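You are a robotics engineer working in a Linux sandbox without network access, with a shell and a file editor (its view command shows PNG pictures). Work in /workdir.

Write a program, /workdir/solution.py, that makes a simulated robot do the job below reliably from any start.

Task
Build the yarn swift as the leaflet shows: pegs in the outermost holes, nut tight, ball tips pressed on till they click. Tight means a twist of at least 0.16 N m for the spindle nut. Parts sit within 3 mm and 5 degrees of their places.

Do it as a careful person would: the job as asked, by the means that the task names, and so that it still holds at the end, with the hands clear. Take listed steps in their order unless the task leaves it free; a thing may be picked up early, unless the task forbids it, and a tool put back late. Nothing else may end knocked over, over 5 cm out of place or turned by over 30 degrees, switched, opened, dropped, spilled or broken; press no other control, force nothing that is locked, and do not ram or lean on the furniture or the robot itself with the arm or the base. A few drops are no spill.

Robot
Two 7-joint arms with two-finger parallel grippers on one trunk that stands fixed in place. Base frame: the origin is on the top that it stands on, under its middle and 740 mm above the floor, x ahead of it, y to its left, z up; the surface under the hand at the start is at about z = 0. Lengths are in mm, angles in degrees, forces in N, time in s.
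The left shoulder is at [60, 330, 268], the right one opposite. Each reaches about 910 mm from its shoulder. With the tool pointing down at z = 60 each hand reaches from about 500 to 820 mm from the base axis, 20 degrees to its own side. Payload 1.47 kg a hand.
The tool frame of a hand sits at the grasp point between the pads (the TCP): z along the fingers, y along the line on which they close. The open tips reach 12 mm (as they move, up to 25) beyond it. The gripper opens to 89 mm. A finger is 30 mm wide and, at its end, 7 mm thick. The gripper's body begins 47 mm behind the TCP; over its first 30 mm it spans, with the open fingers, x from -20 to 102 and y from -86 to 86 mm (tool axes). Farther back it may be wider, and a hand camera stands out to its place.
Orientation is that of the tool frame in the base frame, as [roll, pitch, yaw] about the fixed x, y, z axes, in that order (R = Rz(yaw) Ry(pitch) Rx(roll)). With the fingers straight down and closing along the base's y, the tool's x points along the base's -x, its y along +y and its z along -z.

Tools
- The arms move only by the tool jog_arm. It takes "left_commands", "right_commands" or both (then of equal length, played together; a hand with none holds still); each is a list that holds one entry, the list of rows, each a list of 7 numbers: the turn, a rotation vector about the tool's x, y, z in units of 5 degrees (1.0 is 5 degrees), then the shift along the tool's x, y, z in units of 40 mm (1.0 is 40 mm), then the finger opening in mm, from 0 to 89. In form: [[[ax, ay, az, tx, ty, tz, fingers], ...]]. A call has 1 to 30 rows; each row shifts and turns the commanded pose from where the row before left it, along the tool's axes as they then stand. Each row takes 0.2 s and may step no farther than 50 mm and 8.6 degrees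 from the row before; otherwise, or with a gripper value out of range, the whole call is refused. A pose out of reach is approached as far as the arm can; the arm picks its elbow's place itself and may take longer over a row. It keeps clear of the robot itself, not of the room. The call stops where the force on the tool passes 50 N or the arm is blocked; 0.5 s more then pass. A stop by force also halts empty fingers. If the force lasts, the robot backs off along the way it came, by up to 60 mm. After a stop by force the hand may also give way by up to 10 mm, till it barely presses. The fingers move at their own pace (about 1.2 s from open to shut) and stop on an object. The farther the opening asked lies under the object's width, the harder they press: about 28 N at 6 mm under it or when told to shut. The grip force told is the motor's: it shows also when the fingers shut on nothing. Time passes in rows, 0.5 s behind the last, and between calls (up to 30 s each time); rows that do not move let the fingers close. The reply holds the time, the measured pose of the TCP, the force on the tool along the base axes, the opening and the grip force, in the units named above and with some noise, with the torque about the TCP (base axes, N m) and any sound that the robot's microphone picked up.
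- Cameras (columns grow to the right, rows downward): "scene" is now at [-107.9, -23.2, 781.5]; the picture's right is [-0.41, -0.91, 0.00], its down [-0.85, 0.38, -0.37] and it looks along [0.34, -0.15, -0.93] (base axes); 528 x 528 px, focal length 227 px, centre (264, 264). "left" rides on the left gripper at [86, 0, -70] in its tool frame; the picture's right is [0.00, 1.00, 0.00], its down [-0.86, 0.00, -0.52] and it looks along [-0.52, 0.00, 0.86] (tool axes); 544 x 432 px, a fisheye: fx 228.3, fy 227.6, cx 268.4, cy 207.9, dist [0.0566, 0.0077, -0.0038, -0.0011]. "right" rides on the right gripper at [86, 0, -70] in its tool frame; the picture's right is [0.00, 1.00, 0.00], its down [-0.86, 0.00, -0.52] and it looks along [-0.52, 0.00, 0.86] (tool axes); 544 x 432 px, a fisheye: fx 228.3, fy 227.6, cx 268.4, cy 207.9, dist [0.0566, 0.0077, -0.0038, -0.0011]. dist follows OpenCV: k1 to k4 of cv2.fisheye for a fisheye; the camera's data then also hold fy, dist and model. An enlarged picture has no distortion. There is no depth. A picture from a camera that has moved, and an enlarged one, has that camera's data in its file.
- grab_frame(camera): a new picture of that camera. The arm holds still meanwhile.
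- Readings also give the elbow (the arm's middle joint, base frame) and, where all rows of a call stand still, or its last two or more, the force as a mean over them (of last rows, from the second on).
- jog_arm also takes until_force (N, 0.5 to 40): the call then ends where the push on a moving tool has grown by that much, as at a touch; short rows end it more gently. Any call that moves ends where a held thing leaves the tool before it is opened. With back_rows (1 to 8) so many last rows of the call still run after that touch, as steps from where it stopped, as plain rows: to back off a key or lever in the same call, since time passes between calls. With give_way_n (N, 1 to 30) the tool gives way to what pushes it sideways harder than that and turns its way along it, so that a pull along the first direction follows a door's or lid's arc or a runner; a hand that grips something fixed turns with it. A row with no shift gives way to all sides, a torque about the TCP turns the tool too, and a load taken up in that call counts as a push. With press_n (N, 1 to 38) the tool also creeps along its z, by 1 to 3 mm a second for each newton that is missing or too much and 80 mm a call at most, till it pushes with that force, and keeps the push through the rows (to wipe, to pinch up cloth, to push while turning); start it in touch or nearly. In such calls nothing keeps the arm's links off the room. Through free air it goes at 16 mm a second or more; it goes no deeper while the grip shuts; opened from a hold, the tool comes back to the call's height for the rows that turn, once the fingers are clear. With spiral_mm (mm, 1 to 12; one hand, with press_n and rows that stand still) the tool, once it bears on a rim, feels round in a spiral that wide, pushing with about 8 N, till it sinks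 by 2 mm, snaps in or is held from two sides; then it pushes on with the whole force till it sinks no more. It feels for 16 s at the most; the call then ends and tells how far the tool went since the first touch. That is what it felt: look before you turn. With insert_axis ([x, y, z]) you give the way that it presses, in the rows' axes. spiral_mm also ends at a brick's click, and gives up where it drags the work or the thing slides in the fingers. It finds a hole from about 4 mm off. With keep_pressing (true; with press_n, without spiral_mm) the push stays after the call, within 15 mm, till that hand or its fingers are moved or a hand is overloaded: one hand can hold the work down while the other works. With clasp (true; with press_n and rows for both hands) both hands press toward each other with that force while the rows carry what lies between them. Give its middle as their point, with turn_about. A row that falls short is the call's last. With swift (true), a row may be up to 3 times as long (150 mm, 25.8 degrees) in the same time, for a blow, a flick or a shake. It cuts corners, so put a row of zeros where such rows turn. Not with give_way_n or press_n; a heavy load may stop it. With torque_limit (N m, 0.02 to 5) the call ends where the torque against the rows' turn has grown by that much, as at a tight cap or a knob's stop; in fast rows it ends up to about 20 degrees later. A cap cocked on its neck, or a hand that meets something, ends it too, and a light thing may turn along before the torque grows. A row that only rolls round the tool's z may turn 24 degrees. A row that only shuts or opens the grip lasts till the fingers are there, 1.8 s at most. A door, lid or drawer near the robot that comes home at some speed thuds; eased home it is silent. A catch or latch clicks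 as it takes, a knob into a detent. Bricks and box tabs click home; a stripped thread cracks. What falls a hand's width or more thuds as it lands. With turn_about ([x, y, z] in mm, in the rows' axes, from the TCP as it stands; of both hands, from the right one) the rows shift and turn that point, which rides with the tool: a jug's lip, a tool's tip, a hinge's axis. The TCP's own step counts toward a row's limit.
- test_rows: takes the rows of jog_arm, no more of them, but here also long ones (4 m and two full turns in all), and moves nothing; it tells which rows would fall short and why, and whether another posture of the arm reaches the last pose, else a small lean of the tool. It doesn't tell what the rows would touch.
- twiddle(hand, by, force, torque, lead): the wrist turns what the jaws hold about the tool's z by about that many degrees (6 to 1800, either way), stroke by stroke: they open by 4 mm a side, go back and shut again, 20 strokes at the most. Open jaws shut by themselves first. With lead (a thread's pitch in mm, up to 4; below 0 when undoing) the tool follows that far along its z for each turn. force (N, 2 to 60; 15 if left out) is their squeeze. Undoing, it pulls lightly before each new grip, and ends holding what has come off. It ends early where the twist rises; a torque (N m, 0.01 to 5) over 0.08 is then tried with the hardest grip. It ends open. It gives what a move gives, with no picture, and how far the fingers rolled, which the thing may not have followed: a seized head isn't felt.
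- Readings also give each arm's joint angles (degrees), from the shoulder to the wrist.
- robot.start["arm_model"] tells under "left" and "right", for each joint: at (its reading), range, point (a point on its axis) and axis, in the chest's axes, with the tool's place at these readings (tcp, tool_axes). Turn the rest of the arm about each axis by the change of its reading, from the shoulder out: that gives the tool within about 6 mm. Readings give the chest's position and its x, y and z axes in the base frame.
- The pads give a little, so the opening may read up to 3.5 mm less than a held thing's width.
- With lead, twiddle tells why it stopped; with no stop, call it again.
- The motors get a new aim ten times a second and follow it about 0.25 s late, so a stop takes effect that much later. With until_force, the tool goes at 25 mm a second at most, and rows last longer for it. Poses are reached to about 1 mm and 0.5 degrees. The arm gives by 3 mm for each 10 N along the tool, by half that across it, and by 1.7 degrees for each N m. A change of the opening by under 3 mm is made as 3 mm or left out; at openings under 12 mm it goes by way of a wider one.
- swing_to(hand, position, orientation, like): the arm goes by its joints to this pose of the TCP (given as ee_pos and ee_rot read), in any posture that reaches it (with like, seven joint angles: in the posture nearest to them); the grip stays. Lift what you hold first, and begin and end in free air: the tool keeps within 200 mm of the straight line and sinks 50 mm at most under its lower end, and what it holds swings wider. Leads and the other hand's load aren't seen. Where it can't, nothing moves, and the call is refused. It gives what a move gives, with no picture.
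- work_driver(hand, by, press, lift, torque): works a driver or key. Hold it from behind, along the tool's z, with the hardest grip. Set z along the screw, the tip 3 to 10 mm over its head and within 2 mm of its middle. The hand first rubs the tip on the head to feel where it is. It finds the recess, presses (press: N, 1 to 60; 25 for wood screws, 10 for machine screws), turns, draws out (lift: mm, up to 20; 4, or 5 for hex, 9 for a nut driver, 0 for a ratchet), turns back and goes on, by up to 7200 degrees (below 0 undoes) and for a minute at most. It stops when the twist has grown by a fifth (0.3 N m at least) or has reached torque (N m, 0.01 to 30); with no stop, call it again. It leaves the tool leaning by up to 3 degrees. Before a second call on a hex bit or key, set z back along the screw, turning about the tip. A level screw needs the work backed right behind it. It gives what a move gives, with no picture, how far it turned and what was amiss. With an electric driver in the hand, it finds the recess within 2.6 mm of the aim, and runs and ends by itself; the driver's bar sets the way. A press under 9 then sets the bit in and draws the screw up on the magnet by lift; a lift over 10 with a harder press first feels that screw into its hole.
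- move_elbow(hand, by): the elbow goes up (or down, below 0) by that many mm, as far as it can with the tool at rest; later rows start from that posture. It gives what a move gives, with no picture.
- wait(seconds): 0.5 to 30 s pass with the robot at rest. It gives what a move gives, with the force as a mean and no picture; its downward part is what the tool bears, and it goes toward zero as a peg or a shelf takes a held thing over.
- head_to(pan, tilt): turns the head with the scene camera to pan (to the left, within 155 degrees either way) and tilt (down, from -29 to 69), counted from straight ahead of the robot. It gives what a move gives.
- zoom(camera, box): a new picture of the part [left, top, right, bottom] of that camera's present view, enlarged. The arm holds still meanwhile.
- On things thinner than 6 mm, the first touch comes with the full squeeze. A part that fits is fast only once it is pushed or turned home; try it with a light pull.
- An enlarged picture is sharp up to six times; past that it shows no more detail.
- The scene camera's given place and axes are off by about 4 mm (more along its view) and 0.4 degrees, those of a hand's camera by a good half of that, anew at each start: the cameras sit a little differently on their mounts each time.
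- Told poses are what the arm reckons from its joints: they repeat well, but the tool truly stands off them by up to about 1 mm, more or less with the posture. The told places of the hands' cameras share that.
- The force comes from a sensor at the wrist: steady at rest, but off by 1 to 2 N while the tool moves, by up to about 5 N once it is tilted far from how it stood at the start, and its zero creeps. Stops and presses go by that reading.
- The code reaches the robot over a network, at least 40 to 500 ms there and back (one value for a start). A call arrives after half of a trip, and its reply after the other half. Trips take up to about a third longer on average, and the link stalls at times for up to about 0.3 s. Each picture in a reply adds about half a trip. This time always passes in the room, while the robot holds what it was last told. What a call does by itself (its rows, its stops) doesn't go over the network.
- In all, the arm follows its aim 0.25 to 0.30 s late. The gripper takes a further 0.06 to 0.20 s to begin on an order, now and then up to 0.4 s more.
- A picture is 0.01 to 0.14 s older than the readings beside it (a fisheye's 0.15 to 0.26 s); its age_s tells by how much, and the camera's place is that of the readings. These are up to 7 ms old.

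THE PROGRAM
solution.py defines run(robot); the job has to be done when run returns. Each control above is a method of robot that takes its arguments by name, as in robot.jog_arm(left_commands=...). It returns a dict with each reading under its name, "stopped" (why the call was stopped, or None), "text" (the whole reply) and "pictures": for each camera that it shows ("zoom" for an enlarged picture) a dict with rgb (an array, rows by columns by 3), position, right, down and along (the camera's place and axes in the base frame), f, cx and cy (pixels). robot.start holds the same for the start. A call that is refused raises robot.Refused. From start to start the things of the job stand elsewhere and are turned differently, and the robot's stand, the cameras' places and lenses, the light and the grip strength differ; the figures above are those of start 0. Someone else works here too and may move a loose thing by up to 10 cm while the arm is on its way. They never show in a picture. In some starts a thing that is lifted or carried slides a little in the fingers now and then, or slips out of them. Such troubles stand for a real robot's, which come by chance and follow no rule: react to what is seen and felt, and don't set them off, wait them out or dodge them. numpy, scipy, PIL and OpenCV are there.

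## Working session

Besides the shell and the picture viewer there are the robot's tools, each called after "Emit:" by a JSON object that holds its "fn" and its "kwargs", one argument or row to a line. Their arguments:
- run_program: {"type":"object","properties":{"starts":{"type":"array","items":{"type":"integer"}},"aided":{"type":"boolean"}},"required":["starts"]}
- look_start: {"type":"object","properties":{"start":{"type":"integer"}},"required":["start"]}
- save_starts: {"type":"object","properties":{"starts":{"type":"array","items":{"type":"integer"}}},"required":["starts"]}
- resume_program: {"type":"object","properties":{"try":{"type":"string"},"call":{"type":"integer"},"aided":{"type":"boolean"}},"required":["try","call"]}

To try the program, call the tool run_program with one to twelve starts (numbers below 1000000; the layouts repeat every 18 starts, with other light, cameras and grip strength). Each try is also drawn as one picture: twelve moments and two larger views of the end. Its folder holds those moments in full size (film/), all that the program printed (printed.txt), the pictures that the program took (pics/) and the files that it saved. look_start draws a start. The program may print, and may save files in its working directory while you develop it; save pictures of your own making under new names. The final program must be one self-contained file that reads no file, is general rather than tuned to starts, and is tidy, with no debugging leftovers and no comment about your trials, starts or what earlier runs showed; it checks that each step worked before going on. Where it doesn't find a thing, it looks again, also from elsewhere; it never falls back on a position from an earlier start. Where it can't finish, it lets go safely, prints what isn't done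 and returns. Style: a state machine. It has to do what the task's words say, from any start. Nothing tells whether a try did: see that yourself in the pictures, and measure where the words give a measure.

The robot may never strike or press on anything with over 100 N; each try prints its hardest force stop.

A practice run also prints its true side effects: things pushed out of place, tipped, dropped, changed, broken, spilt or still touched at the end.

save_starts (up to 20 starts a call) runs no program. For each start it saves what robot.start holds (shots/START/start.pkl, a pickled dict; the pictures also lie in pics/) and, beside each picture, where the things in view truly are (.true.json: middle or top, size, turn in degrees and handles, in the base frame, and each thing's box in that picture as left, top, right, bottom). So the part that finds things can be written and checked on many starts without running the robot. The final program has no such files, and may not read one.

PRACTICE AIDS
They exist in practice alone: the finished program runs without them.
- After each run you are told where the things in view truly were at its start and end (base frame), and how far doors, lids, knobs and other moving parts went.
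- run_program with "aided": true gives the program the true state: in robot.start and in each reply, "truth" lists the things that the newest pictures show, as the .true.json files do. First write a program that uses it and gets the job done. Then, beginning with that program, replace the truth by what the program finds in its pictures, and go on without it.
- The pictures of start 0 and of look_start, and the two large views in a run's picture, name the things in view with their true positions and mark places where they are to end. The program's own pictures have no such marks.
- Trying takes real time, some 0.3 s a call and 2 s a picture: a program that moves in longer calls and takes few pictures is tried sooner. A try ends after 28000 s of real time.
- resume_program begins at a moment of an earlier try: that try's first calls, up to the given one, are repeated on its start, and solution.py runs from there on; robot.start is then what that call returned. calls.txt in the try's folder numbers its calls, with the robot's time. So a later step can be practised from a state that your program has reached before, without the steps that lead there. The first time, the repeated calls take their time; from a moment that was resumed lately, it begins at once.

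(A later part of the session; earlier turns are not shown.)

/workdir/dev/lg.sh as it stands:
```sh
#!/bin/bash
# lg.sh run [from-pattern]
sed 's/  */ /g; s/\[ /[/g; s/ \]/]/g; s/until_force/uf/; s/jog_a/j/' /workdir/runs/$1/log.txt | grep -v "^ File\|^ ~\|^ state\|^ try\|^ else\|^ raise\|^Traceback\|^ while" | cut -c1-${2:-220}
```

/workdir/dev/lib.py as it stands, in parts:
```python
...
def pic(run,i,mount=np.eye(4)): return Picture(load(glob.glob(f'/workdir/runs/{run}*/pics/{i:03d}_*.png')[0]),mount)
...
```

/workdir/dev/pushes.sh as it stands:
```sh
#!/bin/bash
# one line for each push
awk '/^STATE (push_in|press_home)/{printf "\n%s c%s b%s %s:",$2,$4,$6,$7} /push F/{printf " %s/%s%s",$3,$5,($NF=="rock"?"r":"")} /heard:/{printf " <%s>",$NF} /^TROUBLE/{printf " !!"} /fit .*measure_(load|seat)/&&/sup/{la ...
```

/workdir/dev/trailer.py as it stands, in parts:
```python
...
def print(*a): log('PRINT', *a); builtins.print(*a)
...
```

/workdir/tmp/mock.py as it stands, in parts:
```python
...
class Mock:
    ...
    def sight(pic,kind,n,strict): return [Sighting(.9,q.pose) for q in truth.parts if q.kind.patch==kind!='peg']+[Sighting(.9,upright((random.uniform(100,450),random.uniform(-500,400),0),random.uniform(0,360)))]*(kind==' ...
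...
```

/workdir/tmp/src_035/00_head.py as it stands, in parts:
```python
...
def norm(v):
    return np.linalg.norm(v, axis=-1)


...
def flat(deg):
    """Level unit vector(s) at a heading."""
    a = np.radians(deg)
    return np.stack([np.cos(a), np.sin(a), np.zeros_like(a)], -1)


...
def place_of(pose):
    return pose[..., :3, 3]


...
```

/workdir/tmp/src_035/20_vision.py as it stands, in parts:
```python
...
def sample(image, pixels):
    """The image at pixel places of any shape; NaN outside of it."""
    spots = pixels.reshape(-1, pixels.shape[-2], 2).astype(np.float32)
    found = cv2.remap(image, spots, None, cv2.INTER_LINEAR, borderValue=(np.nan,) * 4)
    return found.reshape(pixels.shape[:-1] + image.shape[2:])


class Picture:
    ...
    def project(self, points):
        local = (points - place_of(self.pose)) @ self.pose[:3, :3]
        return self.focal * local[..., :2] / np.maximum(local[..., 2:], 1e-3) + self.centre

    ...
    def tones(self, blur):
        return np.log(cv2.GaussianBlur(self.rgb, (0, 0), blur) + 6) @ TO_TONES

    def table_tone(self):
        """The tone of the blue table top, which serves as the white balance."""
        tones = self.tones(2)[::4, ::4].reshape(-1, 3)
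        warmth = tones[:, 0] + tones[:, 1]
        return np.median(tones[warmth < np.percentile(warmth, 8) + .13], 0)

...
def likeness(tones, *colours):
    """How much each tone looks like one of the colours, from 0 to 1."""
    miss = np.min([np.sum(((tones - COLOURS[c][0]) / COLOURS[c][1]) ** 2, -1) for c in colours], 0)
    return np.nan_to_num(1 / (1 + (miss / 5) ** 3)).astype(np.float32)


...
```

View /workdir/tmp/a.png

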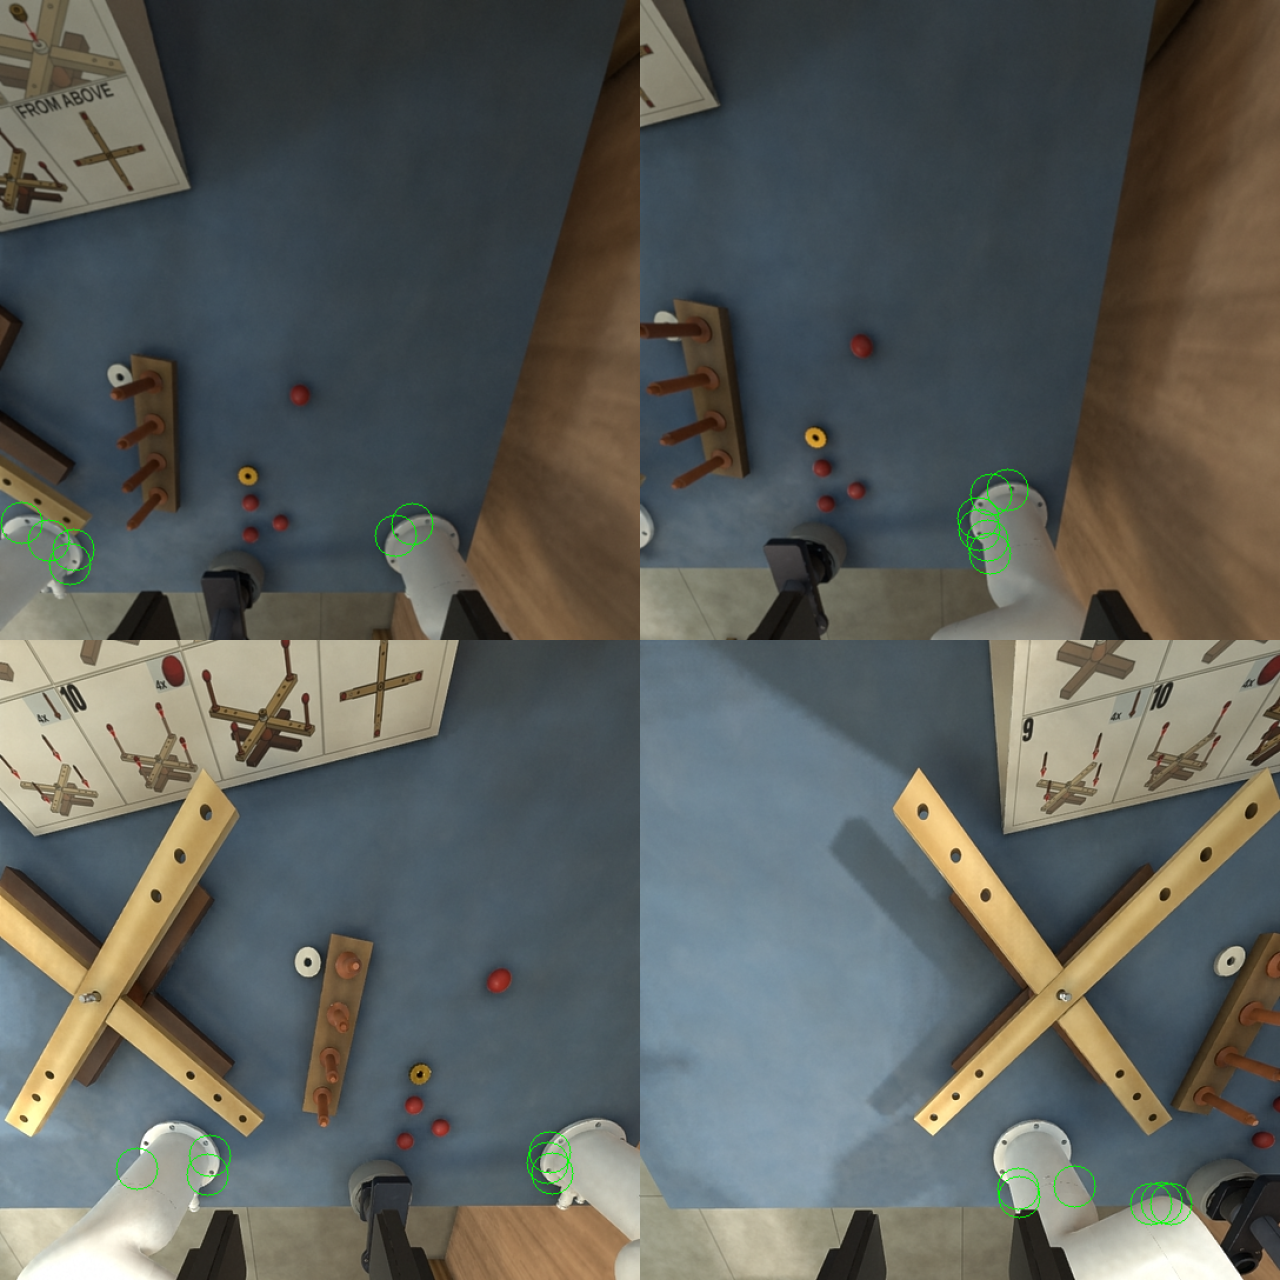

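```bash
cd /workdir && cat > tmp/q7.py <<'E'
exec(open('/workdir/dev/lib.py').read())
for i in (224,231,234):
    P=pic('036_start45',i); T=P.tones(.8)-P.table_tone()
    c=np.array([333,115,8.])
    pts=c+flat(np.arange(0,360,45))*11
    print(i,P.table_tone(),sample(T,P.project(pts)[None])[0].mean(0), likeness(sample(T,P.project(pts)[None])[0],'white'))
    pts=c*[1,1,0]+flat(np.arange(0,360,45))*26
    print('   around',sample(T,P.project(pts)[None])[0][2],likeness(sample(T,P.project(pts)[None])[0],'table'))
    print([(round(s.score,2),place_of(s.pose)[:2].round()) for s in sight(P,'washer',40,.1) if norm(place_of(s.pose)-c)<40])
E
python3 tmp/q7.py
```

```text
224 [-0.17 -0.1   4.28] [0.2  0.21 0.57] [1.   1.   1.   1.   0.1  0.66 1.   1.  ]
   around [0.03 0.04 0.15] [1. 1. 1. 0. 0. 0. 0. 0.]
[(0.55, array([334., 121.]))]
231 [-0.15 -0.08  4.57] [0.18 0.21 0.7 ] [1. 1. 1. 1. 1. 1. 1. 1.]
   around [ 0.   -0.    0.02] [1. 1. 1. 1. 1. 0. 0. 1.]
[]
234 [-0.16 -0.09  4.85] [0.18 0.22 0.27] [0.98 0.99 0.98 0.98 0.96 0.7  0.33 0.96]
   around [-0.01  0.   -0.37] [1.   1.   1.   1.   1.   0.   0.   0.99]
[]
```

```bash
cd /workdir && for r in 36 43 44 50 51 49 42 38 39 53; do echo == $r; dev/pushes.sh 036_start$r | grep ball | cut -c1-200; done
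```

```text
== 36
push_in c490 b12 ball: 0.3/11.7 1.8/9.0 3.0/8.0 2.7/6.8 3.3/6.4 3.6/5.5
press_home c503 b12 ball: 0.5/8.6 2.8/5.9 5.2/5.0 6.7/3.8 7.6/1.5 <snap> 7.7/-1.2
push_in c540 b13 ball: 0.6/12.5 1.9/9.3 2.8/8.2 3.0/6.7 4.0/6.4 4.9/6.0
press_home c555 b13 ball: 0.3/8.5 2.5/5.8 5.5/4.9 7.2/3.3 <snap> 7.6/0.3 !!
push_in c615 b14 ball: 0.6/12.0 1.7/8.7 2.3/7.7 3.2/7.1 3.3/6.1 3.7/6.0 5.0/5.7
press_home c629 b14 ball: 1.1/9.2 3.4/6.7 5.6/5.8 6.8/3.3 8.4/2.5 10.7/1.6 12.8/1.1 <snap> 11.7/-3.2
push_in c668 b15 ball: 0.8/12.1 2.3/9.5 2.6/8.1 3.5/7.1 3.0/6.0
press_home c682 b15 ball: 1.1/8.7 3.3/6.0 5.4/4.2 7.6/2.9 <snap> 6.6/-1.0
== 43
push_in c497 b12 ball: 1.1/12.3 3.0/9.3 3.8/8.4 3.4/8.0r 4.1/7.8 5.4/7.7 6.3/7.1 7.2/7.0
press_home c514 b12 ball: 1.5/8.6 5.1/6.7 7.9/5.8 10.0/4.3 12.5/3.3 14.3/2.7 16.5/2.1 17.7/1.7 19.3/1.6 19.3/1.2r <snap> 17.7/-2.7
push_in c553 b13 ball: 0.3/12.1 3.0/9.9 3.8/9.0 3.6/8.0r 3.7/7.6 4.1/6.9 4.7/6.7 5.6/6.1 6.8/5.9
press_home c571 b13 ball: 0.7/8.5 2.9/5.5 6.0/5.1 8.9/4.1 12.1/3.7 <snap> 11.0/-0.8 <one> !! !!
push_in c639 b14 ball: 0.4/12.4 1.6/9.1 2.0/7.8 3.0/6.7 2.8/5.4
press_home c649 b14 ball: 0.3/8.9 3.0/6.0 4.1/4.3 6.0/2.6 7.6/1.6 <snap> 7.1/-2.0
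push_in c744 b15 ball: 0.3/11.9 2.0/9.2 2.4/8.0 2.7/7.1 3.8/6.8 4.7/6.3 5.0/4.9
press_home c756 b15 ball: 1.0/9.0 3.6/5.7 5.3/4.1 7.9/3.2 11.0/2.1 13.6/0.8 <snap> 12.6/-2.6
== 44
push_in c514 b12 ball: -0.1/12.2 1.2/8.3 2.1/7.2 2.9/6.7 2.8/5.1
press_home c526 b12 ball: 0.7/8.7 2.9/6.3 5.0/5.0 7.1/3.9 8.6/2.8 9.4/0.3 <snap> 10.3/-1.4
push_in c560 b13 ball: 1.1/12.3 2.2/9.1 3.3/8.6 3.7/8.0 5.5/7.7 5.8/7.2 6.3/6.3 7.5/6.3
press_home c577 b13 ball: 1.4/9.0 4.9/7.5 6.4/5.0 9.2/4.2 11.7/3.8 14.3/2.9 17.2/2.3 19.1/2.0 <snap> 16.0/-2.1r
push_in c616 b14 ball: 0.4/12.3 2.3/9.8 2.7/8.5 3.2/7.5 3.6/7.5 4.6/6.7 6.1/6.2 6.0/4.8
press_home c629 b14 ball: 0.3/8.8 3.5/5.9 5.7/4.8 7.7/3.7 9.4/2.4 11.3/1.3 13.4/0.7 16.0/0.1 <snap> 14.1/-3.7
push_in c670 b15 ball: 0.4/11.7 2.3/8.8 2.8/7.6 3.9/7.5 4.5/6.6 4.6/5.6
press_home c681 b15 ball: 0.6/8.3 2.3/5.4 4.2/4.2 7.2/3.4 9.9/2.2 8.3/-1.1 <snap> 10.8/-2.3
== 50
push_in c513 b12 ball: 0.0/11.5 1.3/8.5 2.3/7.7 2.2/6.3 3.0/5.7
press_home c523 b12 ball: 0.1/8.0 2.9/6.0 4.5/4.7 6.1/3.5 <snap> 5.4/0.0
push_in c557 b13 ball: 1.7/11.8 2.9/9.0 2.9/7.6 3.4/7.6 4.1/6.5 4.8/6.2 5.5/5.7
press_home c573 b13 ball: 0.8/8.2 3.2/5.5 5.2/4.6 7.8/3.3 8.8/1.2 <snap> 9.2/-1.2
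push_in c608 b14 ball: 0.3/12.5 2.8/9.5 4.1/9.2 2.8/7.3r 3.6/7.5 4.8/7.4 6.2/7.2 6.5/5.4
press_home c625 b14 ball: 0.3/8.1 2.8/5.8 5.6/5.3 8.0/4.4 9.3/3.0 10.5/0.9 <snap> 11.3/-1.2
push_in c664 b15 ball: 0.6/12.1 2.6/9.2 3.2/8.0 4.0/7.8 5.3/7.1 5.8/6.2 5.6/4.8
press_home c676 b15 ball: 1.0/8.4 3.3/5.1 5.3/4.1 8.0/3.0 10.4/1.9 12.7/1.0 16.0/0.4 <snap> 14.4/-3.0
== 51
push_in c532 b12 ball: 0.3/11.9 1.5/8.9 2.4/7.7 3.8/7.1 4.9/6.9 5.4/6.7 6.3/6.4 7.1/5.8
press_home c545 b12 ball: 1.7/8.6 5.0/6.4 6.4/4.4 8.8/3.9 11.3/2.9 13.7/2.3 16.2/1.6 17.7/1.3 18.6/1.2 <snap> 14.9/-3.0r
push_in c586 b13 ball: 0.6/11.9 3.1/9.6 4.1/8.8 3.7/8.4r 4.7/8.4 6.3/8.2 5.0/6.6r 5.3/6.7 6.1/6.6 7.6/6.4
press_home c601 b13 ball: 0.3/8.9 2.7/5.2 5.1/4.8 8.4/4.5 11.3/3.3 14.4/2.7 <snap> 13.5/-1.3
push_in c639 b14 ball: 0.8/12.0 2.1/9.1 2.6/7.9 3.0/7.2 3.3/6.8 3.5/5.9
press_home c654 b14 ball: 0.9/8.6 3.1/5.9 5.0/4.3 6.9/3.1 8.9/2.0 <snap> 7.9/-2.2
push_in c689 b15 ball: 0.9/12.4 2.5/9.7 3.0/8.2 3.4/7.5 3.9/7.2 4.6/5.9
press_home c700 b15 ball: 1.1/9.0 3.6/6.3 6.1/4.7 8.1/3.5 10.4/2.7 <snap> 10.1/-1.2
== 49
push_in c568 b12 ball: 0.3/12.0 1.3/8.6 2.5/7.6 2.9/6.7 3.2/6.2 4.9/5.7
press_home c583 b12 ball: <thud> -0.1/8.4 0.1/3.9 0.1/1.6 0.1/-0.6 0.2/-2.8 0.4/-5.7 0.7/-7.7 !! !!
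push_in c627 b12 ball: 0.2/11.5 1.3/7.9 2.3/7.1 3.0/5.8
press_home c636 b12 ball: 0.7/8.3 3.4/6.7 5.0/4.5 6.8/3.7 8.6/2.4 10.8/1.6 <snap> 10.5/-2.0
push_in c671 b13 ball: 0.9/12.0 2.7/9.8 3.4/8.2 3.9/7.8 4.0/6.2 4.5/6.0
press_home c686 b13 ball: 0.4/8.4 3.2/6.0 5.6/4.9 7.8/3.7 10.4/2.7 <snap> 9.6/-1.2
push_in c724 b14 ball: 0.8/12.5 2.7/8.7 3.3/8.1 4.1/7.5 5.0/7.2 5.9/6.6 6.8/6.2
press_home c740 b14 ball: 1.5/9.5 4.9/6.7 7.1/5.4 8.5/3.5 10.4/2.7 12.5/1.9 14.6/1.0 16.6/0.4 17.9/0.0 18.5/-0.2 <snap> 16.5/-3.8r !!
push_in c873 b15 ball: 0.1/12.0 1.3/8.7 2.0/7.3 2.5/6.4 3.3/5.6
press_home c885 b15 ball: 1.3/10.0 4.1/6.9 6.5/5.4 7.3/3.0 8.8/2.0 11.4/0.7 13.8/0.1 <snap> 13.1/-4.5
== 42
push_in c551 b12 ball: 0.4/12.3 2.1/8.9 2.8/8.2 3.8/7.9 4.4/7.2 5.3/6.8 6.1/6.6 6.7/6.3
press_home c568 b12 ball: 0.2/8.4 2.5/5.9 5.2/5.2 7.5/4.5 9.8/3.9 12.5/3.0 14.6/2.2 <snap> 13.2/-1.8
push_in c607 b13 ball: 0.4/12.5 1.5/9.2 2.7/8.4 3.0/7.5 3.2/6.5 3.7/6.1 5.3/5.5
press_home c619 b13 ball: 0.8/8.5 2.9/5.7 4.8/4.4 7.5/3.5 8.0/0.9 <snap> 9.7/-0.5
push_in c658 b14 ball: 0.4/11.8 2.1/8.3 2.7/7.3 3.2/6.7 3.5/6.1 4.5/5.9
press_home c671 b14 ball: 1.5/8.7 4.4/6.2 5.8/4.2 7.4/3.0 9.3/1.9 11.3/1.1 <snap> 10.2/-3.0
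push_in c708 b15 ball: 0.5/12.1 2.3/9.4 2.7/7.9 3.4/7.2 3.5/6.0
press_home c718 b15 ball: 0.3/9.3 2.6/5.9 4.6/4.4 6.8/3.1 9.4/1.9 <snap> 8.7/-1.8
== 38
push_in c488 b12 ball: 0.8/12.6 2.0/9.6 3.0/8.9 4.1/8.3 4.0/7.5r 4.1/7.6 4.8/7.2 5.8/6.5 6.4/6.4 7.0/5.4
press_home c503 b12 ball: 0.6/8.6 2.4/5.8 4.9/5.3 7.3/4.6 10.4/3.9 13.0/2.9 14.4/2.4 16.8/2.0 18.3/1.4 <snap> 15.2/-2.6r
push_in c540 b13 ball: 0.6/11.6 2.9/9.7 4.6/9.2 4.7/8.6r 5.6/8.4 5.6/7.8r 6.3/8.0 7.3/7.5
press_home c553 b13 ball: 1.0/7.9 4.6/5.7 7.2/4.6 9.8/3.7 13.5/2.7 16.3/2.3 17.7/1.8 19.0/1.1 <snap> 17.2/-2.4r
push_in c592 b14 ball: 1.1/12.7 2.7/9.4 2.7/8.5 3.5/8.2 3.3/7.7r 4.1/7.5 4.8/7.2 5.8/6.5 6.3/6.0
press_home c606 b14 ball: <thud> -0.3/8.0 -0.7/3.1 -0.6/1.0 -0.3/-1.3 -0.5/-3.6 -0.2/-6.0 !! !!
push_in c647 b14 ball: 0.7/12.0 1.9/9.1 2.4/7.9 3.0/7.4 2.6/6.1 3.2/5.8
press_home c660 b14 ball: 0.5/9.2 2.6/6.1 4.0/3.9 6.1/2.9 7.6/1.7 <snap> 6.8/-2.2
push_in c797 b15 ball: 0.9/12.3 2.6/9.7 3.7/8.5 3.5/8.0r 4.3/8.0 5.3/7.2 5.6/7.0 6.9/6.6
press_home c810 b15 ball: 1.9/9.7 4.2/6.8 6.9/5.5 8.4/3.4 10.9/2.4 12.6/1.3 16.0/1.1 17.9/0.5 <snap> 16.0/-3.3
== 39
push_in c535 b12 ball: 0.0/12.3 1.3/7.9 3.3/7.2 4.3/6.7 5.0/6.0
press_home c547 b12 ball: 0.5/7.9 3.5/6.0 4.9/4.3 7.4/4.0 9.5/2.6 11.7/1.6 13.9/1.4 <snap> 13.3/-2.7
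push_in c588 b13 ball: 0.3/11.8 2.4/9.0 3.1/8.2 4.3/7.5 5.2/7.1 6.4/6.6 6.6/5.3
press_home c604 b13 ball: 0.6/8.0 2.9/5.4 5.3/4.6 8.7/4.1 12.0/3.1 15.5/2.5 17.3/1.6 <snap> 14.9/-2.2
push_in c644 b14 ball: 0.1/12.4 2.0/9.5 2.1/7.6 2.3/6.5 2.4/6.4 3.3/4.5
press_home c659 b14 ball: 0.8/8.5 2.6/5.8 4.2/3.9 5.8/2.7 7.3/1.6 7.5/-1.1 <snap> 8.5/-3.2
push_in c697 b15 ball: 0.5/12.4 1.8/8.7 2.6/7.9 3.1/7.3 3.7/6.9 5.0/6.2 5.0/4.8
press_home c709 b15 ball: 0.6/8.3 2.8/5.4 4.8/4.0 7.3/3.0 9.3/1.8 11.5/0.9 14.2/0.2 <snap> 14.3/-3.8
== 53
push_in c677 b12 ball: 0.3/11.7 1.8/8.7 2.7/7.8 2.3/6.8 2.7/6.5 3.5/6.0 4.2/5.7
press_home c693 b12 ball: 0.4/7.7 2.7/5.1 4.9/4.7 6.8/3.1 8.5/2.3 <snap> 8.0/-0.8
push_in c727 b13 ball: 0.1/12.0 1.6/9.0 2.4/7.8 2.9/6.6 3.0/5.7
press_home c739 b13 ball: 0.7/8.6 3.2/6.0 4.8/4.7 7.1/3.2 <snap> 6.1/-0.8
push_in c775 b14 ball: 0.5/11.6 2.4/9.3 2.7/8.3 2.7/7.3 3.4/7.0 4.3/6.4 5.6/5.7
press_home c791 b14 ball: 1.4/9.0 4.3/6.1 6.7/5.1 8.1/3.0 9.4/2.1 11.3/1.4 13.5/0.4 16.4/0.3 <snap> 14.4/-4.2
push_in c829 b15 ball: 0.6/12.3 2.3/9.5 2.5/8.4 3.8/7.4 4.2/6.6 5.5/6.1 6.1/5.6
press_home c845 b15 ball: 0.9/8.7 3.6/6.0 5.8/5.2 7.4/3.6 9.4/2.4 12.0/1.6 14.2/0.9 16.9/0.1 18.7/-0.4 <snap> 15.5/-4.3r
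```

```bash
cd /workdir && dev/lg.sh 036_start38 170 | grep -v fit_rest | awk '/STATE bring.*built 14/{p=1} p' | head -48; echo; dev/lg.sh 036_start49 170 | grep -v fit_rest | awk '/STATE bring.*built 12/{p=1} p' | head -50
```

```text
STATE bring call 589 built 14 ball
 590 949s swing r [454.6 -393.6 263.] [-179.9 0.1 36.2] F [-1. -0.3 0.9] T [4 -15 1] w 26.4 28.3
 fit 95 measure_load sup 0.79 n 61 at [455. -393.6 236.3] d [0. -0.3 -0.3] [0. 0. 0.]
 fit 96 measure_seat sup 0.86 n 69 at [450.1 -400.1 88.] d [3.3 -8. 0.] [0. 0. 0.]
STATE push_in call 592 built 14 ball
 593 951s j r 2 [449.8 -399.4 225.7] [-179.9 0.1 36.3] F [-0.6 -0.1 0.7] T [2 -9 1] w 26.4 27.7
 594 952s j r 2 [449.8 -399.9 217.2] [-179.9 0.1 36.2] F [-0.8 -0.2 0.7] T [3 -13 1] w 26.4 28.4
 595 954s j r 4 [449.9 -399.5 213.8] [-179.9 0.1 36.2] F [-0.9 -0.1 0.5] T [1 -15 1] w 26.4 27.5
 596 956s j r 10 [457.2 -407.6 199.5] [-176. 0.7 36.3] F [-0.9 -0.5 1.6] T [5 -17 0] w 26.4 28.4
 push F 1.1 h 12.7 [-1.6 0.7] 
 597 957s j r 2 [459.6 -408.7 195.4] [-175.1 1. 36.3] F [-0.7 -0.2 3.2] T [2 -14 0] w 26.4 27.9
 push F 2.7 h 9.4 [0.7 -0.3] 
 598 958s j r 2 [459.8 -408.9 194.5] [-174.7 1.2 36.3] F [-0.7 -0.2 3.2] T [0 -13 0] w 26.4 27.8
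 push F 2.7 h 8.5 [1. -0.6] 
 599 959s j r 2 [459.5 -408.8 193.9] [-174.8 1.2 36.3] F [-0.1 -0.6 4.] T [-1 -12 0] w 26.4 27.7
 push F 3.5 h 8.2 [0.6 -0.3] 
 600 962s j r 10 [459.3 -409. 193.5] [-174.8 1.2 36.3] F [-0.2 -0.8 3.8] T [4 -14 -1] w 26.4 28.2
 push F 3.3 h 7.7 [0.5 -0.6] rock
 601 963s j r 2 [458.9 -408.8 193.] [-174.8 1.1 36.3] F [0. -0.6 4.6] T [-2 -13 0] w 26.4 28.0
 push F 4.1 h 7.5 [-0.1 -0.3] 
 602 964s j r 2 [458.9 -408.8 192.5] [-174.8 1.1 36.3] F [0. -0.9 5.3] T [0 -14 0] w 26.4 27.6
 push F 4.8 h 7.2 [-0.2 -0.2] 
 603 965s j r 2 [459.3 -409. 191.4] [-174.9 1.1 36.3] F [0.2 -1.2 6.3] T [2 -15 -1] w 26.4 28.4
 push F 5.8 h 6.5 [0.1 -0.3] 
 604 966s j r 2 [460. -409.3 190.6] [-174.6 1.1 36.2] F [0. -0.9 6.8] T [-1 -15 0] w 26.4 27.6
 push F 6.3 h 6.0 [0.8 -0.5] 
 605 969s j r 12 [449.6 -401. 210.1] [179.9 -0.2 36.2] F [-0.9 0. 0.6] T [0 -14 1] w 26.4 27.9
 fit 97 measure_load sup 0.75 n 61 at [450. -400.8 184.] d [0. 0.3 0.6] [0. 0. 0.]
STATE press_home call 606 built 14 ball
 607 971s j r 2 [449.4 -400.9 209.9] [180. -0.2 36.2] F [-0.8 0. 0.7] T [1 -12 1] w 39.7 0.1
 608 972s j r 3 [449.2 -400.9 251.5] [179.9 -0.3 36.2] F [-0.9 -0.3 0.7] T [6 -14 1] w 39.7 0.0 heard: thud
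 609 974s j r 2 [449.3 -400.9 251.4] [179.9 -0.2 36.2] F [-1. -0.2 0.8] T [3 -16 0] w 0.0 23.0
 610 974s j r 1 [449.4 -401.2 246.2] [180. -0.2 36.2] F [-0.9 -0.4 0.6] T [5 -13 1] w 0.0 22.5
 611 976s j r 2 [449.8 -401.2 238.3] [180. -0.2 36.2] F [-0.8 -0.5 0.8] T [8 -12 1] w 0.0 23.2
 612 976s j r 1 [449.8 -400. 247.3] [179.9 -0.2 36.2] F [-0.8 -0.2 0.4] T [2 -11 1] w 0.0 22.4
 613 977s j r 2 [450.3 -400.3 239.2] [180. -0.2 36.2] F [-0.8 -0.4 0.5] T [6 -12 1] w 0.0 23.2
 614 979s j r 7 [450.3 -400.1 231.8] [180. -0.2 36.2] F [-0.8 -0.2 1.1] T [3 -12 1] w 0.0 22.5
 615 982s j r 10 [458.9 -408.7 216.8] [-175.7 0.7 36.3] F [-0.7 -0.1 0.8] T [0 -11 0] w 0.0 22.8
 push F -0.3 h 8.0 [-1.2 0.4] 
 616 983s j r 2 [460.4 -409.5 211.9] [-175.3 0.9 36.3] F [-0.9 -0.3 0.4] T [4 -13 0] w 0.0 23.1
 push F -0.7 h 3.1 [0.7 -0.7] 
 617 984s j r 2 [459.5 -408.9 209.8] [-175.3 0.9 36.3] F [-1. -0.1 0.5] T [2 -15 0] w 0.0 23.2
 push F -0.6 h 1.0 [-0.1 -0.2] 
 618 985s j r 2 [459.7 -408.8 207.4] [-175.3 0.9 36.3] F [-0.9 -0.3 0.8] T [4 -15 -1] w 0.0 22.5
 push F -0.3 h -1.3 [0.2 -0.2] 
 619 986s j r 2 [459.5 -409. 205.2] [-175.3 0.9 36.3] F [-0.8 -0.3 0.6] T [6 -13 1] w 0.0 22.6
 push F -0.5 h -3.6 [0.2 -0.6] 
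 620 987s j r 2 [458.9 -408.6 202.7] [-175.3 0.9 36.3] F [-0.6 0.1 0.9] T [-2 -10 0] w 0.0 23.0

STATE bring call 565 built 12 ball
 566 1034s swing l [330.5 61. 263.5] [-179.9 0.1 -6.7] F [0. -0.1 -0.1] T [1 1 0] w 25.6 27.5
 fit 94 measure_load sup 0.72 n 60 at [330.5 60.9 236.2] d [-0. -0. -0.5] [0. 0. 0.]
 fit 95 measure_seat sup 0.95 n 69 at [332.8 60. 88.] d [3.1 -0.6 0.] [0. 0. 0.]
STATE push_in call 568 built 12 ball
 569 1036s j l 2 [333.1 59.2 225.8] [-179.9 0. -6.7] F [0.1 -0.1 -0.2] T [0 3 1] w 25.6 28.4
 570 1037s j l 2 [333. 59.3 217.5] [-179.9 0. -6.7] F [0.1 -0.1 0.1] T [0 3 0] w 25.6 28.0
 571 1038s j l 1 [332.4 60.2 226.1] [-179.9 0. -6.7] F [0.3 0. -0.2] T [0 6 0] w 25.6 28.0
 572 1040s j l 2 [332.8 61. 217.6] [-179.9 0.1 -6.7] F [-0.1 -0.1 0.1] T [-1 0 1] w 25.6 27.8
 573 1041s j l 1 [332.7 60.6 226.3] [-179.9 0. -6.7] F [-0.1 -0.1 0.] T [0 0 0] w 25.6 27.6
 574 1042s j l 2 [332.6 60.9 217.8] [-179.9 0. -6.7] F [0.1 0. 0.] T [-1 3 1] w 25.6 27.9
 575 1044s j l 4 [332.8 60.6 214.7] [-179.9 0.1 -6.7] F [0.1 -0.1 0.] T [-1 3 1] w 25.6 27.8
 576 1046s j l 10 [336.6 50.6 200.3] [-176.3 1.9 -6.6] F [-0.1 -0.1 0.3] T [0 0 0] w 25.6 28.3
 push F 0.3 h 12.0 [-0.5 1.8] 
 577 1048s j l 2 [337.4 47.7 196.3] [-175.8 2.2 -6.6] F [0.2 -0.2 1.3] T [-2 2 0] w 25.6 27.6
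 push F 1.3 h 8.6 [0.3 -1.2] 
 578 1049s j l 2 [337.3 48.2 194.9] [-175.4 2.4 -6.6] F [0.2 -0.2 2.5] T [-5 4 1] w 25.6 28.1
 push F 2.5 h 7.6 [0.1 -0.5] 
 579 1050s j l 2 [337.4 48.4 193.8] [-175.4 2.4 -6.6] F [0.3 -0.5 2.9] T [0 4 1] w 25.6 28.3
 push F 2.9 h 6.7 [0.2 -0.3] 
 580 1051s j l 2 [337.9 48.2 193.2] [-175.4 2.4 -6.6] F [0.2 -0.4 3.2] T [0 3 1] w 25.6 27.4
 push F 3.2 h 6.2 [0.7 -0.5] 
 581 1052s j l 2 [338.1 48.1 192.1] [-175.4 2.4 -6.6] F [0.1 -0.4 4.9] T [-4 2 1] w 25.6 28.2
 push F 4.9 h 5.7 [0.8 -0.2] 
 582 1055s j l 12 [333.8 59.9 210.9] [-180. -0.1 -6.8] F [0.2 -0.2 0.4] T [-2 1 0] w 25.6 28.0
 fit 96 measure_load sup 0.92 n 60 at [333.8 59.6 184.4] d [0. -0.1 0.8] [0. 0. 0.]
STATE press_home call 583 built 12 ball
 584 1057s j l 2 [333.6 59.8 210.6] [-179.9 -0.1 -6.8] F [0.1 0. -0.1] T [-2 3 0] w 39.6 0.0
 585 1059s j l 3 [333. 60.2 251.2] [-180. -0.2 -6.8] F [0.2 -0.2 0.1] T [1 4 0] w 39.6 0.1 heard: thud
 586 1061s j l 2 [333.1 60.2 251.2] [-179.9 -0.1 -6.8] F [0.1 -0.1 0.] T [0 3 0] w 0.0 22.8
 587 1062s j l 1 [333. 60. 246.9] [-179.9 -0.1 -6.8] F [-0.1 0. 0.2] T [-1 0 0] w 0.0 22.5
 588 1063s j l 2 [333.5 60. 238.8] [-179.9 -0.1 -6.8] F [0.1 0.1 0.] T [-3 3 1] w 0.0 22.7
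 589 1064s j l 1 [332.1 59.9 246.8] [-179.9 -0.1 -6.8] F [0.2 0.1 0.] T [-3 4 0] w 0.0 22.7
 590 1065s j l 2 [332.4 59.8 238.7] [-179.9 -0.1 -6.8] F [0.2 0. 0.1] T [-1 4 0] w 0.0 23.1
 591 1066s j l 1 [333.1 60.3 246.9] [-179.9 -0.1 -6.8] F [0. -0.1 -0.1] T [-1 0 0] w 0.0 22.8
 592 1067s j l 2 [332.1 59.9 238.8] [-179.9 -0.1 -6.8] F [-0.2 0.1 0.] T [-3 -1 0] w 0.0 22.6
 593 1070s j l 7 [332.5 59.8 231.8] [-179.9 -0.1 -6.8] F [-0.1 -0.1 -0.1] T [0 -1 0] w 0.0 22.7
 594 1072s j l 10 [337.2 49. 217.7] [-176.2 1.8 -6.6] F [0. 0. -0.2] T [-3 1 0] w 0.0 22.7
 push F -0.1 h 8.4 [-0.4 1.7] 
 595 1074s j l 2 [337.6 46.4 212.9] [-175.5 2.3 -6.6] F [0.1 0. 0.] T [-2 3 0] w 0.0 23.2
 push F 0.1 h 3.9 [0.1 -1.3] 
 596 1075s j l 2 [337.2 47.7 210.7] [-175.5 2.3 -6.6] F [0. 0. 0.] T [-2 1 0] w 0.0 22.3
 push F 0.1 h 1.6 [-0.2 -0.1] 
 597 1076s j l 2 [337.4 47.5 208.5] [-175.5 2.3 -6.6] F [0. 0. 0.] T [-1 0 0] w 0.0 22.2
 push F 0.1 h -0.6 [0. -0.5] 
 598 1077s j l 2 [337.1 48.1 206.3] [-175.5 2.3 -6.6] F [0.1 0. 0.1] T [-2 3 0] w 0.0 22.9
 push F 0.2 h -2.8 [-0.2 -0.1] 
 599 1078s j l 2 [337.1 47.9 203.3] [-175.5 2.3 -6.6] F [0.3 -0.7 0.3] T [0 3 0] w 0.0 22.8
 push F 0.4 h -5.7 [-0.1 -0.5] 
 600 1080s j l 2 [338.1 48.4 201.2] [-175.5 2.3 -6.6] F [0.2 -0.7 0.6] T [-1 0 1] w 0.0 23.2
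```

```bash
cd /workdir && for d in runs/02[0-9]* runs/03[0-3]*; do [ -f $d/log.txt ] && n=$(dev/pushes.sh ${d#runs/} | grep -c "ball") && [ $n -gt 0 ] && { echo == $d; dev/pushes.sh ${d#runs/} | grep "ball" | cut -c1-230 | head -8; }; done | head -90
```

```text
== runs/029_start0
press_home c427 b13 ball: <snap>
press_home c477 b14 ball: <snap>
press_home c532 b15 ball: <snap>
== runs/029_start2
press_home c481 b12 ball:
press_home c537 b13 ball: !! !! !! !! !! !! !!
== runs/030_start2
press_home c495 b12 ball: <snap>
== runs/033_start19
push_in c556 b12 ball: 0.3/12.0 1.4/9.0 2.5/8.5 3.5/7.1 4.2/6.8 5.0/6.4
press_home c570 b12 ball: 0.9/8.1 4.8/6.2 6.4/4.1 8.1/3.5 11.0/3.0 13.8/2.2 16.6/1.7 17.5/1.3 18.4/1.2 <snap> 14.9/-3.1r
push_in c612 b13 ball: 0.0/11.9 1.7/7.9 2.8/7.2 3.2/6.6 4.0/5.9 4.1/4.2 4.5/4.1
press_home c625 b13 ball: 0.4/8.2 3.1/5.2 5.2/4.5 8.0/3.2 10.3/2.4 13.0/1.5 <snap> 12.9/-2.6
push_in c660 b14 ball: 0.4/12.6 1.5/9.4 2.6/8.2 2.9/7.0 3.3/6.2 4.2/6.1 4.9/5.4
press_home c675 b14 ball: 0.4/9.1 3.0/6.5 4.5/5.2 5.9/3.6 7.8/2.3 9.7/1.3 11.6/0.3 14.3/-0.3 <snap> 13.4/-4.3
push_in c715 b15 ball: 0.4/12.5 1.1/9.0 2.3/8.0 3.3/6.8 3.9/6.1 4.6/5.9
press_home c725 b15 ball: 0.6/9.3 3.0/6.6 5.3/5.2 7.4/4.0 8.6/1.9 11.7/1.1 13.6/-0.3 16.4/-0.5 18.2/-1.0 <snap> 14.8/-5.1r
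== runs/033_start20
push_in c474 b12 ball: 0.7/11.5 1.6/8.7 2.6/8.2 3.6/7.2 4.7/6.8
press_home c483 b12 ball: 0.8/7.8 3.6/6.4 5.2/4.3 7.2/3.7 9.5/3.0 11.8/2.0 13.8/1.2 <snap> 13.6/-2.8
push_in c521 b13 ball: 0.4/12.2 1.6/9.1 2.6/8.1 3.5/7.4 4.3/7.0 5.4/6.4
press_home c535 b13 ball: <thud> 0.0/8.3 0.0/3.7 -0.1/1.1 0.4/-1.3 0.2/-3.2 0.3/-6.0 0.1/-6.1r 0.2/-5.9r 1.1/-8.2 0.1/-8.5r !! !!
push_in c578 b13 ball: 0.9/12.6 2.8/10.1 4.5/10.0 4.3/9.3r 5.3/9.2 5.6/9.0r !!
push_in c598 b13 ball: 0.6/12.3 3.4/10.3 5.5/9.8 4.7/9.1r 4.4/9.1r 5.7/9.1 !!
push_in c638 b13 ball: 1.0/12.4 3.0/10.1 4.9/9.9 4.7/9.3r 4.1/9.1r 5.2/9.0 !!
push_in c656 b13 ball: 0.6/12.7 2.3/9.8 4.2/9.5 4.6/9.3r 4.7/9.4r !!
== runs/033_start22
push_in c499 b12 ball: 0.5/12.5 1.8/9.2 2.2/8.6 3.1/7.8 3.9/7.3 5.0/6.8
press_home c513 b12 ball: 0.6/9.6 3.3/6.4 4.5/4.8 6.1/4.2 8.2/2.9 10.2/2.3 <snap> 9.6/-1.5
push_in c551 b13 ball: 0.5/12.5 1.5/8.6 2.4/7.6 3.1/6.7 3.8/6.5 5.3/5.9
press_home c565 b13 ball: 0.6/8.6 3.4/6.5 5.2/4.8 7.9/3.9 10.4/2.9 13.2/2.1 <snap> 12.5/-1.7
push_in c598 b14 ball: 0.6/11.9 2.2/9.1 3.1/8.6 3.9/7.9 4.5/7.4
press_home c609 b14 ball: 1.7/8.7 4.2/5.9 6.1/4.5 7.9/4.0 8.9/1.9 10.9/1.4 13.9/0.5 15.5/-0.4 17.2/-0.6 18.9/-0.9 18.4/-1.2r 20.8/-1.4 <snap> 20.7/-5.2
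push_in c654 b15 ball: 0.4/12.1 2.2/9.0 2.8/8.1 3.2/7.4 3.8/6.7 5.1/6.3
press_home c664 b15 ball: 1.3/9.4 4.2/6.7 6.1/5.8 7.5/3.4 9.2/2.3 11.5/1.2 14.6/0.3 <snap> 13.7/-3.9
== runs/033_start23
push_in c507 b12 ball: 0.3/11.5 1.7/8.6 2.5/7.7 3.4/7.0 4.0/6.5 4.3/5.9 5.3/5.5
press_home c520 b12 ball: 0.6/9.3 3.6/6.4 5.3/4.1 7.1/3.3 8.9/2.7 10.9/1.8 14.4/1.3 <snap> 13.2/-3.2
push_in c558 b13 ball: 0.4/12.7 1.8/8.8 2.3/7.8 3.4/7.4 3.6/6.3 4.4/5.6 5.1/5.0
press_home c573 b13 ball: 0.5/8.4 2.7/5.2 4.9/4.7 7.4/3.2 7.8/-0.0 <snap> 8.6/-1.5
push_in c609 b14 ball: 0.1/12.5 1.9/9.1 2.6/8.1 2.7/7.1 3.4/6.6 3.7/6.1 4.5/5.5
press_home c622 b14 ball: 1.2/9.0 3.2/6.3 5.5/4.9 6.5/2.8 8.8/2.1 10.7/1.2 12.7/0.4 14.6/-0.6 <snap> 13.5/-4.3
push_in c658 b15 ball: 0.9/12.7 2.2/10.1 3.4/8.8 4.1/8.6 4.0/7.2r 4.1/7.3 4.7/6.7
press_home c669 b15 ball: 1.4/9.7 3.6/6.6 6.7/6.2 8.9/4.8 11.3/3.7 13.1/2.4 <snap> 9.4/-4.0
== runs/033_start28
push_in c504 b12 ball: 0.8/11.9 1.5/9.0 2.6/8.2 3.2/7.8 3.9/7.1 4.7/6.9
press_home c514 b12 ball: 0.5/8.9 2.7/6.6 4.9/5.8 7.3/4.6 8.9/3.8 11.5/3.2 13.8/2.2 16.3/2.2 <snap> 14.6/-2.1
push_in c552 b13 ball: -0.2/11.6 1.7/8.0 2.6/7.1 3.3/6.3 3.7/5.8 4.9/5.6
press_home c562 b13 ball: 0.6/8.4 3.8/6.6 6.3/5.5 8.2/3.7 10.2/2.7 13.2/2.2 15.4/1.6 17.1/1.0 <snap> 15.1/-3.1
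push_in c602 b14 ball: 0.6/12.2 1.5/8.0 1.9/7.4 2.1/6.6 3.0/5.9 3.9/5.4 3.9/4.0 4.2/4.0 4.7/3.4
press_home c615 b14 ball: 0.5/7.8 2.6/4.5 4.1/3.3 6.0/2.2 7.9/0.7 8.6/-1.7 <snap> 9.2/-3.6
push_in c652 b15 ball: 0.7/12.3 2.1/9.2 2.8/8.1 3.6/7.5 4.4/6.7 5.0/6.5
press_home c662 b15 ball: 0.5/9.3 2.8/6.2 5.6/4.8 7.6/3.6 9.3/1.8 11.5/0.8 14.4/-0.2 16.8/-0.7 17.9/-1.1 19.3/-1.2 <snap> 16.5/-5.1r
== runs/033_start29
push_in c525 b12 ball: 0.1/11.2 1.5/8.7 2.7/7.8 4.0/6.9 4.7/6.7
press_home c534 b12 ball: 0.4/8.1 4.2/6.3 6.4/5.2 8.0/3.8 10.1/2.9 13.0/2.3 15.2/1.3 16.9/1.4 17.8/0.8 19.2/0.4 <snap> 15.8/-3.8r
push_in c576 b13 ball: 0.6/12.2 1.4/8.2 2.2/7.9 3.2/7.3 4.0/6.4 5.0/6.2
press_home c586 b13 ball: 0.4/9.2 3.2/6.5 4.6/4.7 7.5/3.8 9.8/3.0 12.6/2.4 15.6/1.4 <snap> 14.5/-2.7
push_in c624 b14 ball: 0.3/13.1 1.9/8.7 2.5/7.2 2.9/6.1 3.1/5.7 3.8/4.6 3.8/4.2 4.5/3.4
press_home c638 b14 ball: -0.2/8.6 1.5/5.6 3.5/4.5 5.2/3.2 7.2/2.1 8.6/0.9 <snap> 8.3/-3.4
push_in c679 b15 ball: 0.7/12.1 1.4/9.0 2.2/7.8 2.7/6.2 3.1/6.0 3.8/5.3 3.9/3.5 4.6/3.4
press_home c695 b15 ball: 0.6/8.1 2.6/5.2 4.6/3.2 6.4/2.0 8.3/0.6 <snap> 7.7/-3.1
== runs/033_start35
push_in c634 b12 ball: 0.9/12.1 2.0/9.3 2.8/8.4 3.4/7.8 4.4/7.5 5.7/7.1
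press_home c648 b12 ball: 1.4/8.2 4.4/6.0 6.7/5.4 8.6/3.4 10.7/2.6 13.0/2.1 15.4/1.7 17.3/1.2 19.0/1.0 <snap> 15.3/-3.4r
push_in c688 b13 ball: 0.2/12.1 1.3/9.3 2.2/8.1 3.0/7.8 4.7/7.3
press_home c699 b13 ball: 0.3/10.0 3.3/7.4 6.3/6.3 8.0/4.1 10.8/3.9 13.8/3.0 17.2/2.7 18.3/1.8 18.0/1.1r <snap> 16.5/-2.5
push_in c743 b14 ball: 0.4/11.9 1.7/9.3 2.1/8.0 2.7/7.1 3.3/6.8 3.9/6.1 4.5/5.9
press_home c758 b14 ball: 1.2/9.6 3.0/6.0 4.9/5.0 6.8/4.0 7.8/1.9 9.7/1.5 11.9/0.3 14.5/0.0 17.0/-0.0 18.5/-0.5 <snap> 15.3/-5.0r
push_in c802 b15 ball: 0.4/12.6 2.3/9.8 3.0/8.6 3.3/7.7 3.7/7.3 4.9/7.0
press_home c812 b15 ball: 0.7/9.7 3.3/7.0 5.6/5.6 7.0/3.4 9.4/2.5 11.1/1.5 13.7/0.7 16.5/0.1 <snap> 15.1/-3.9
```

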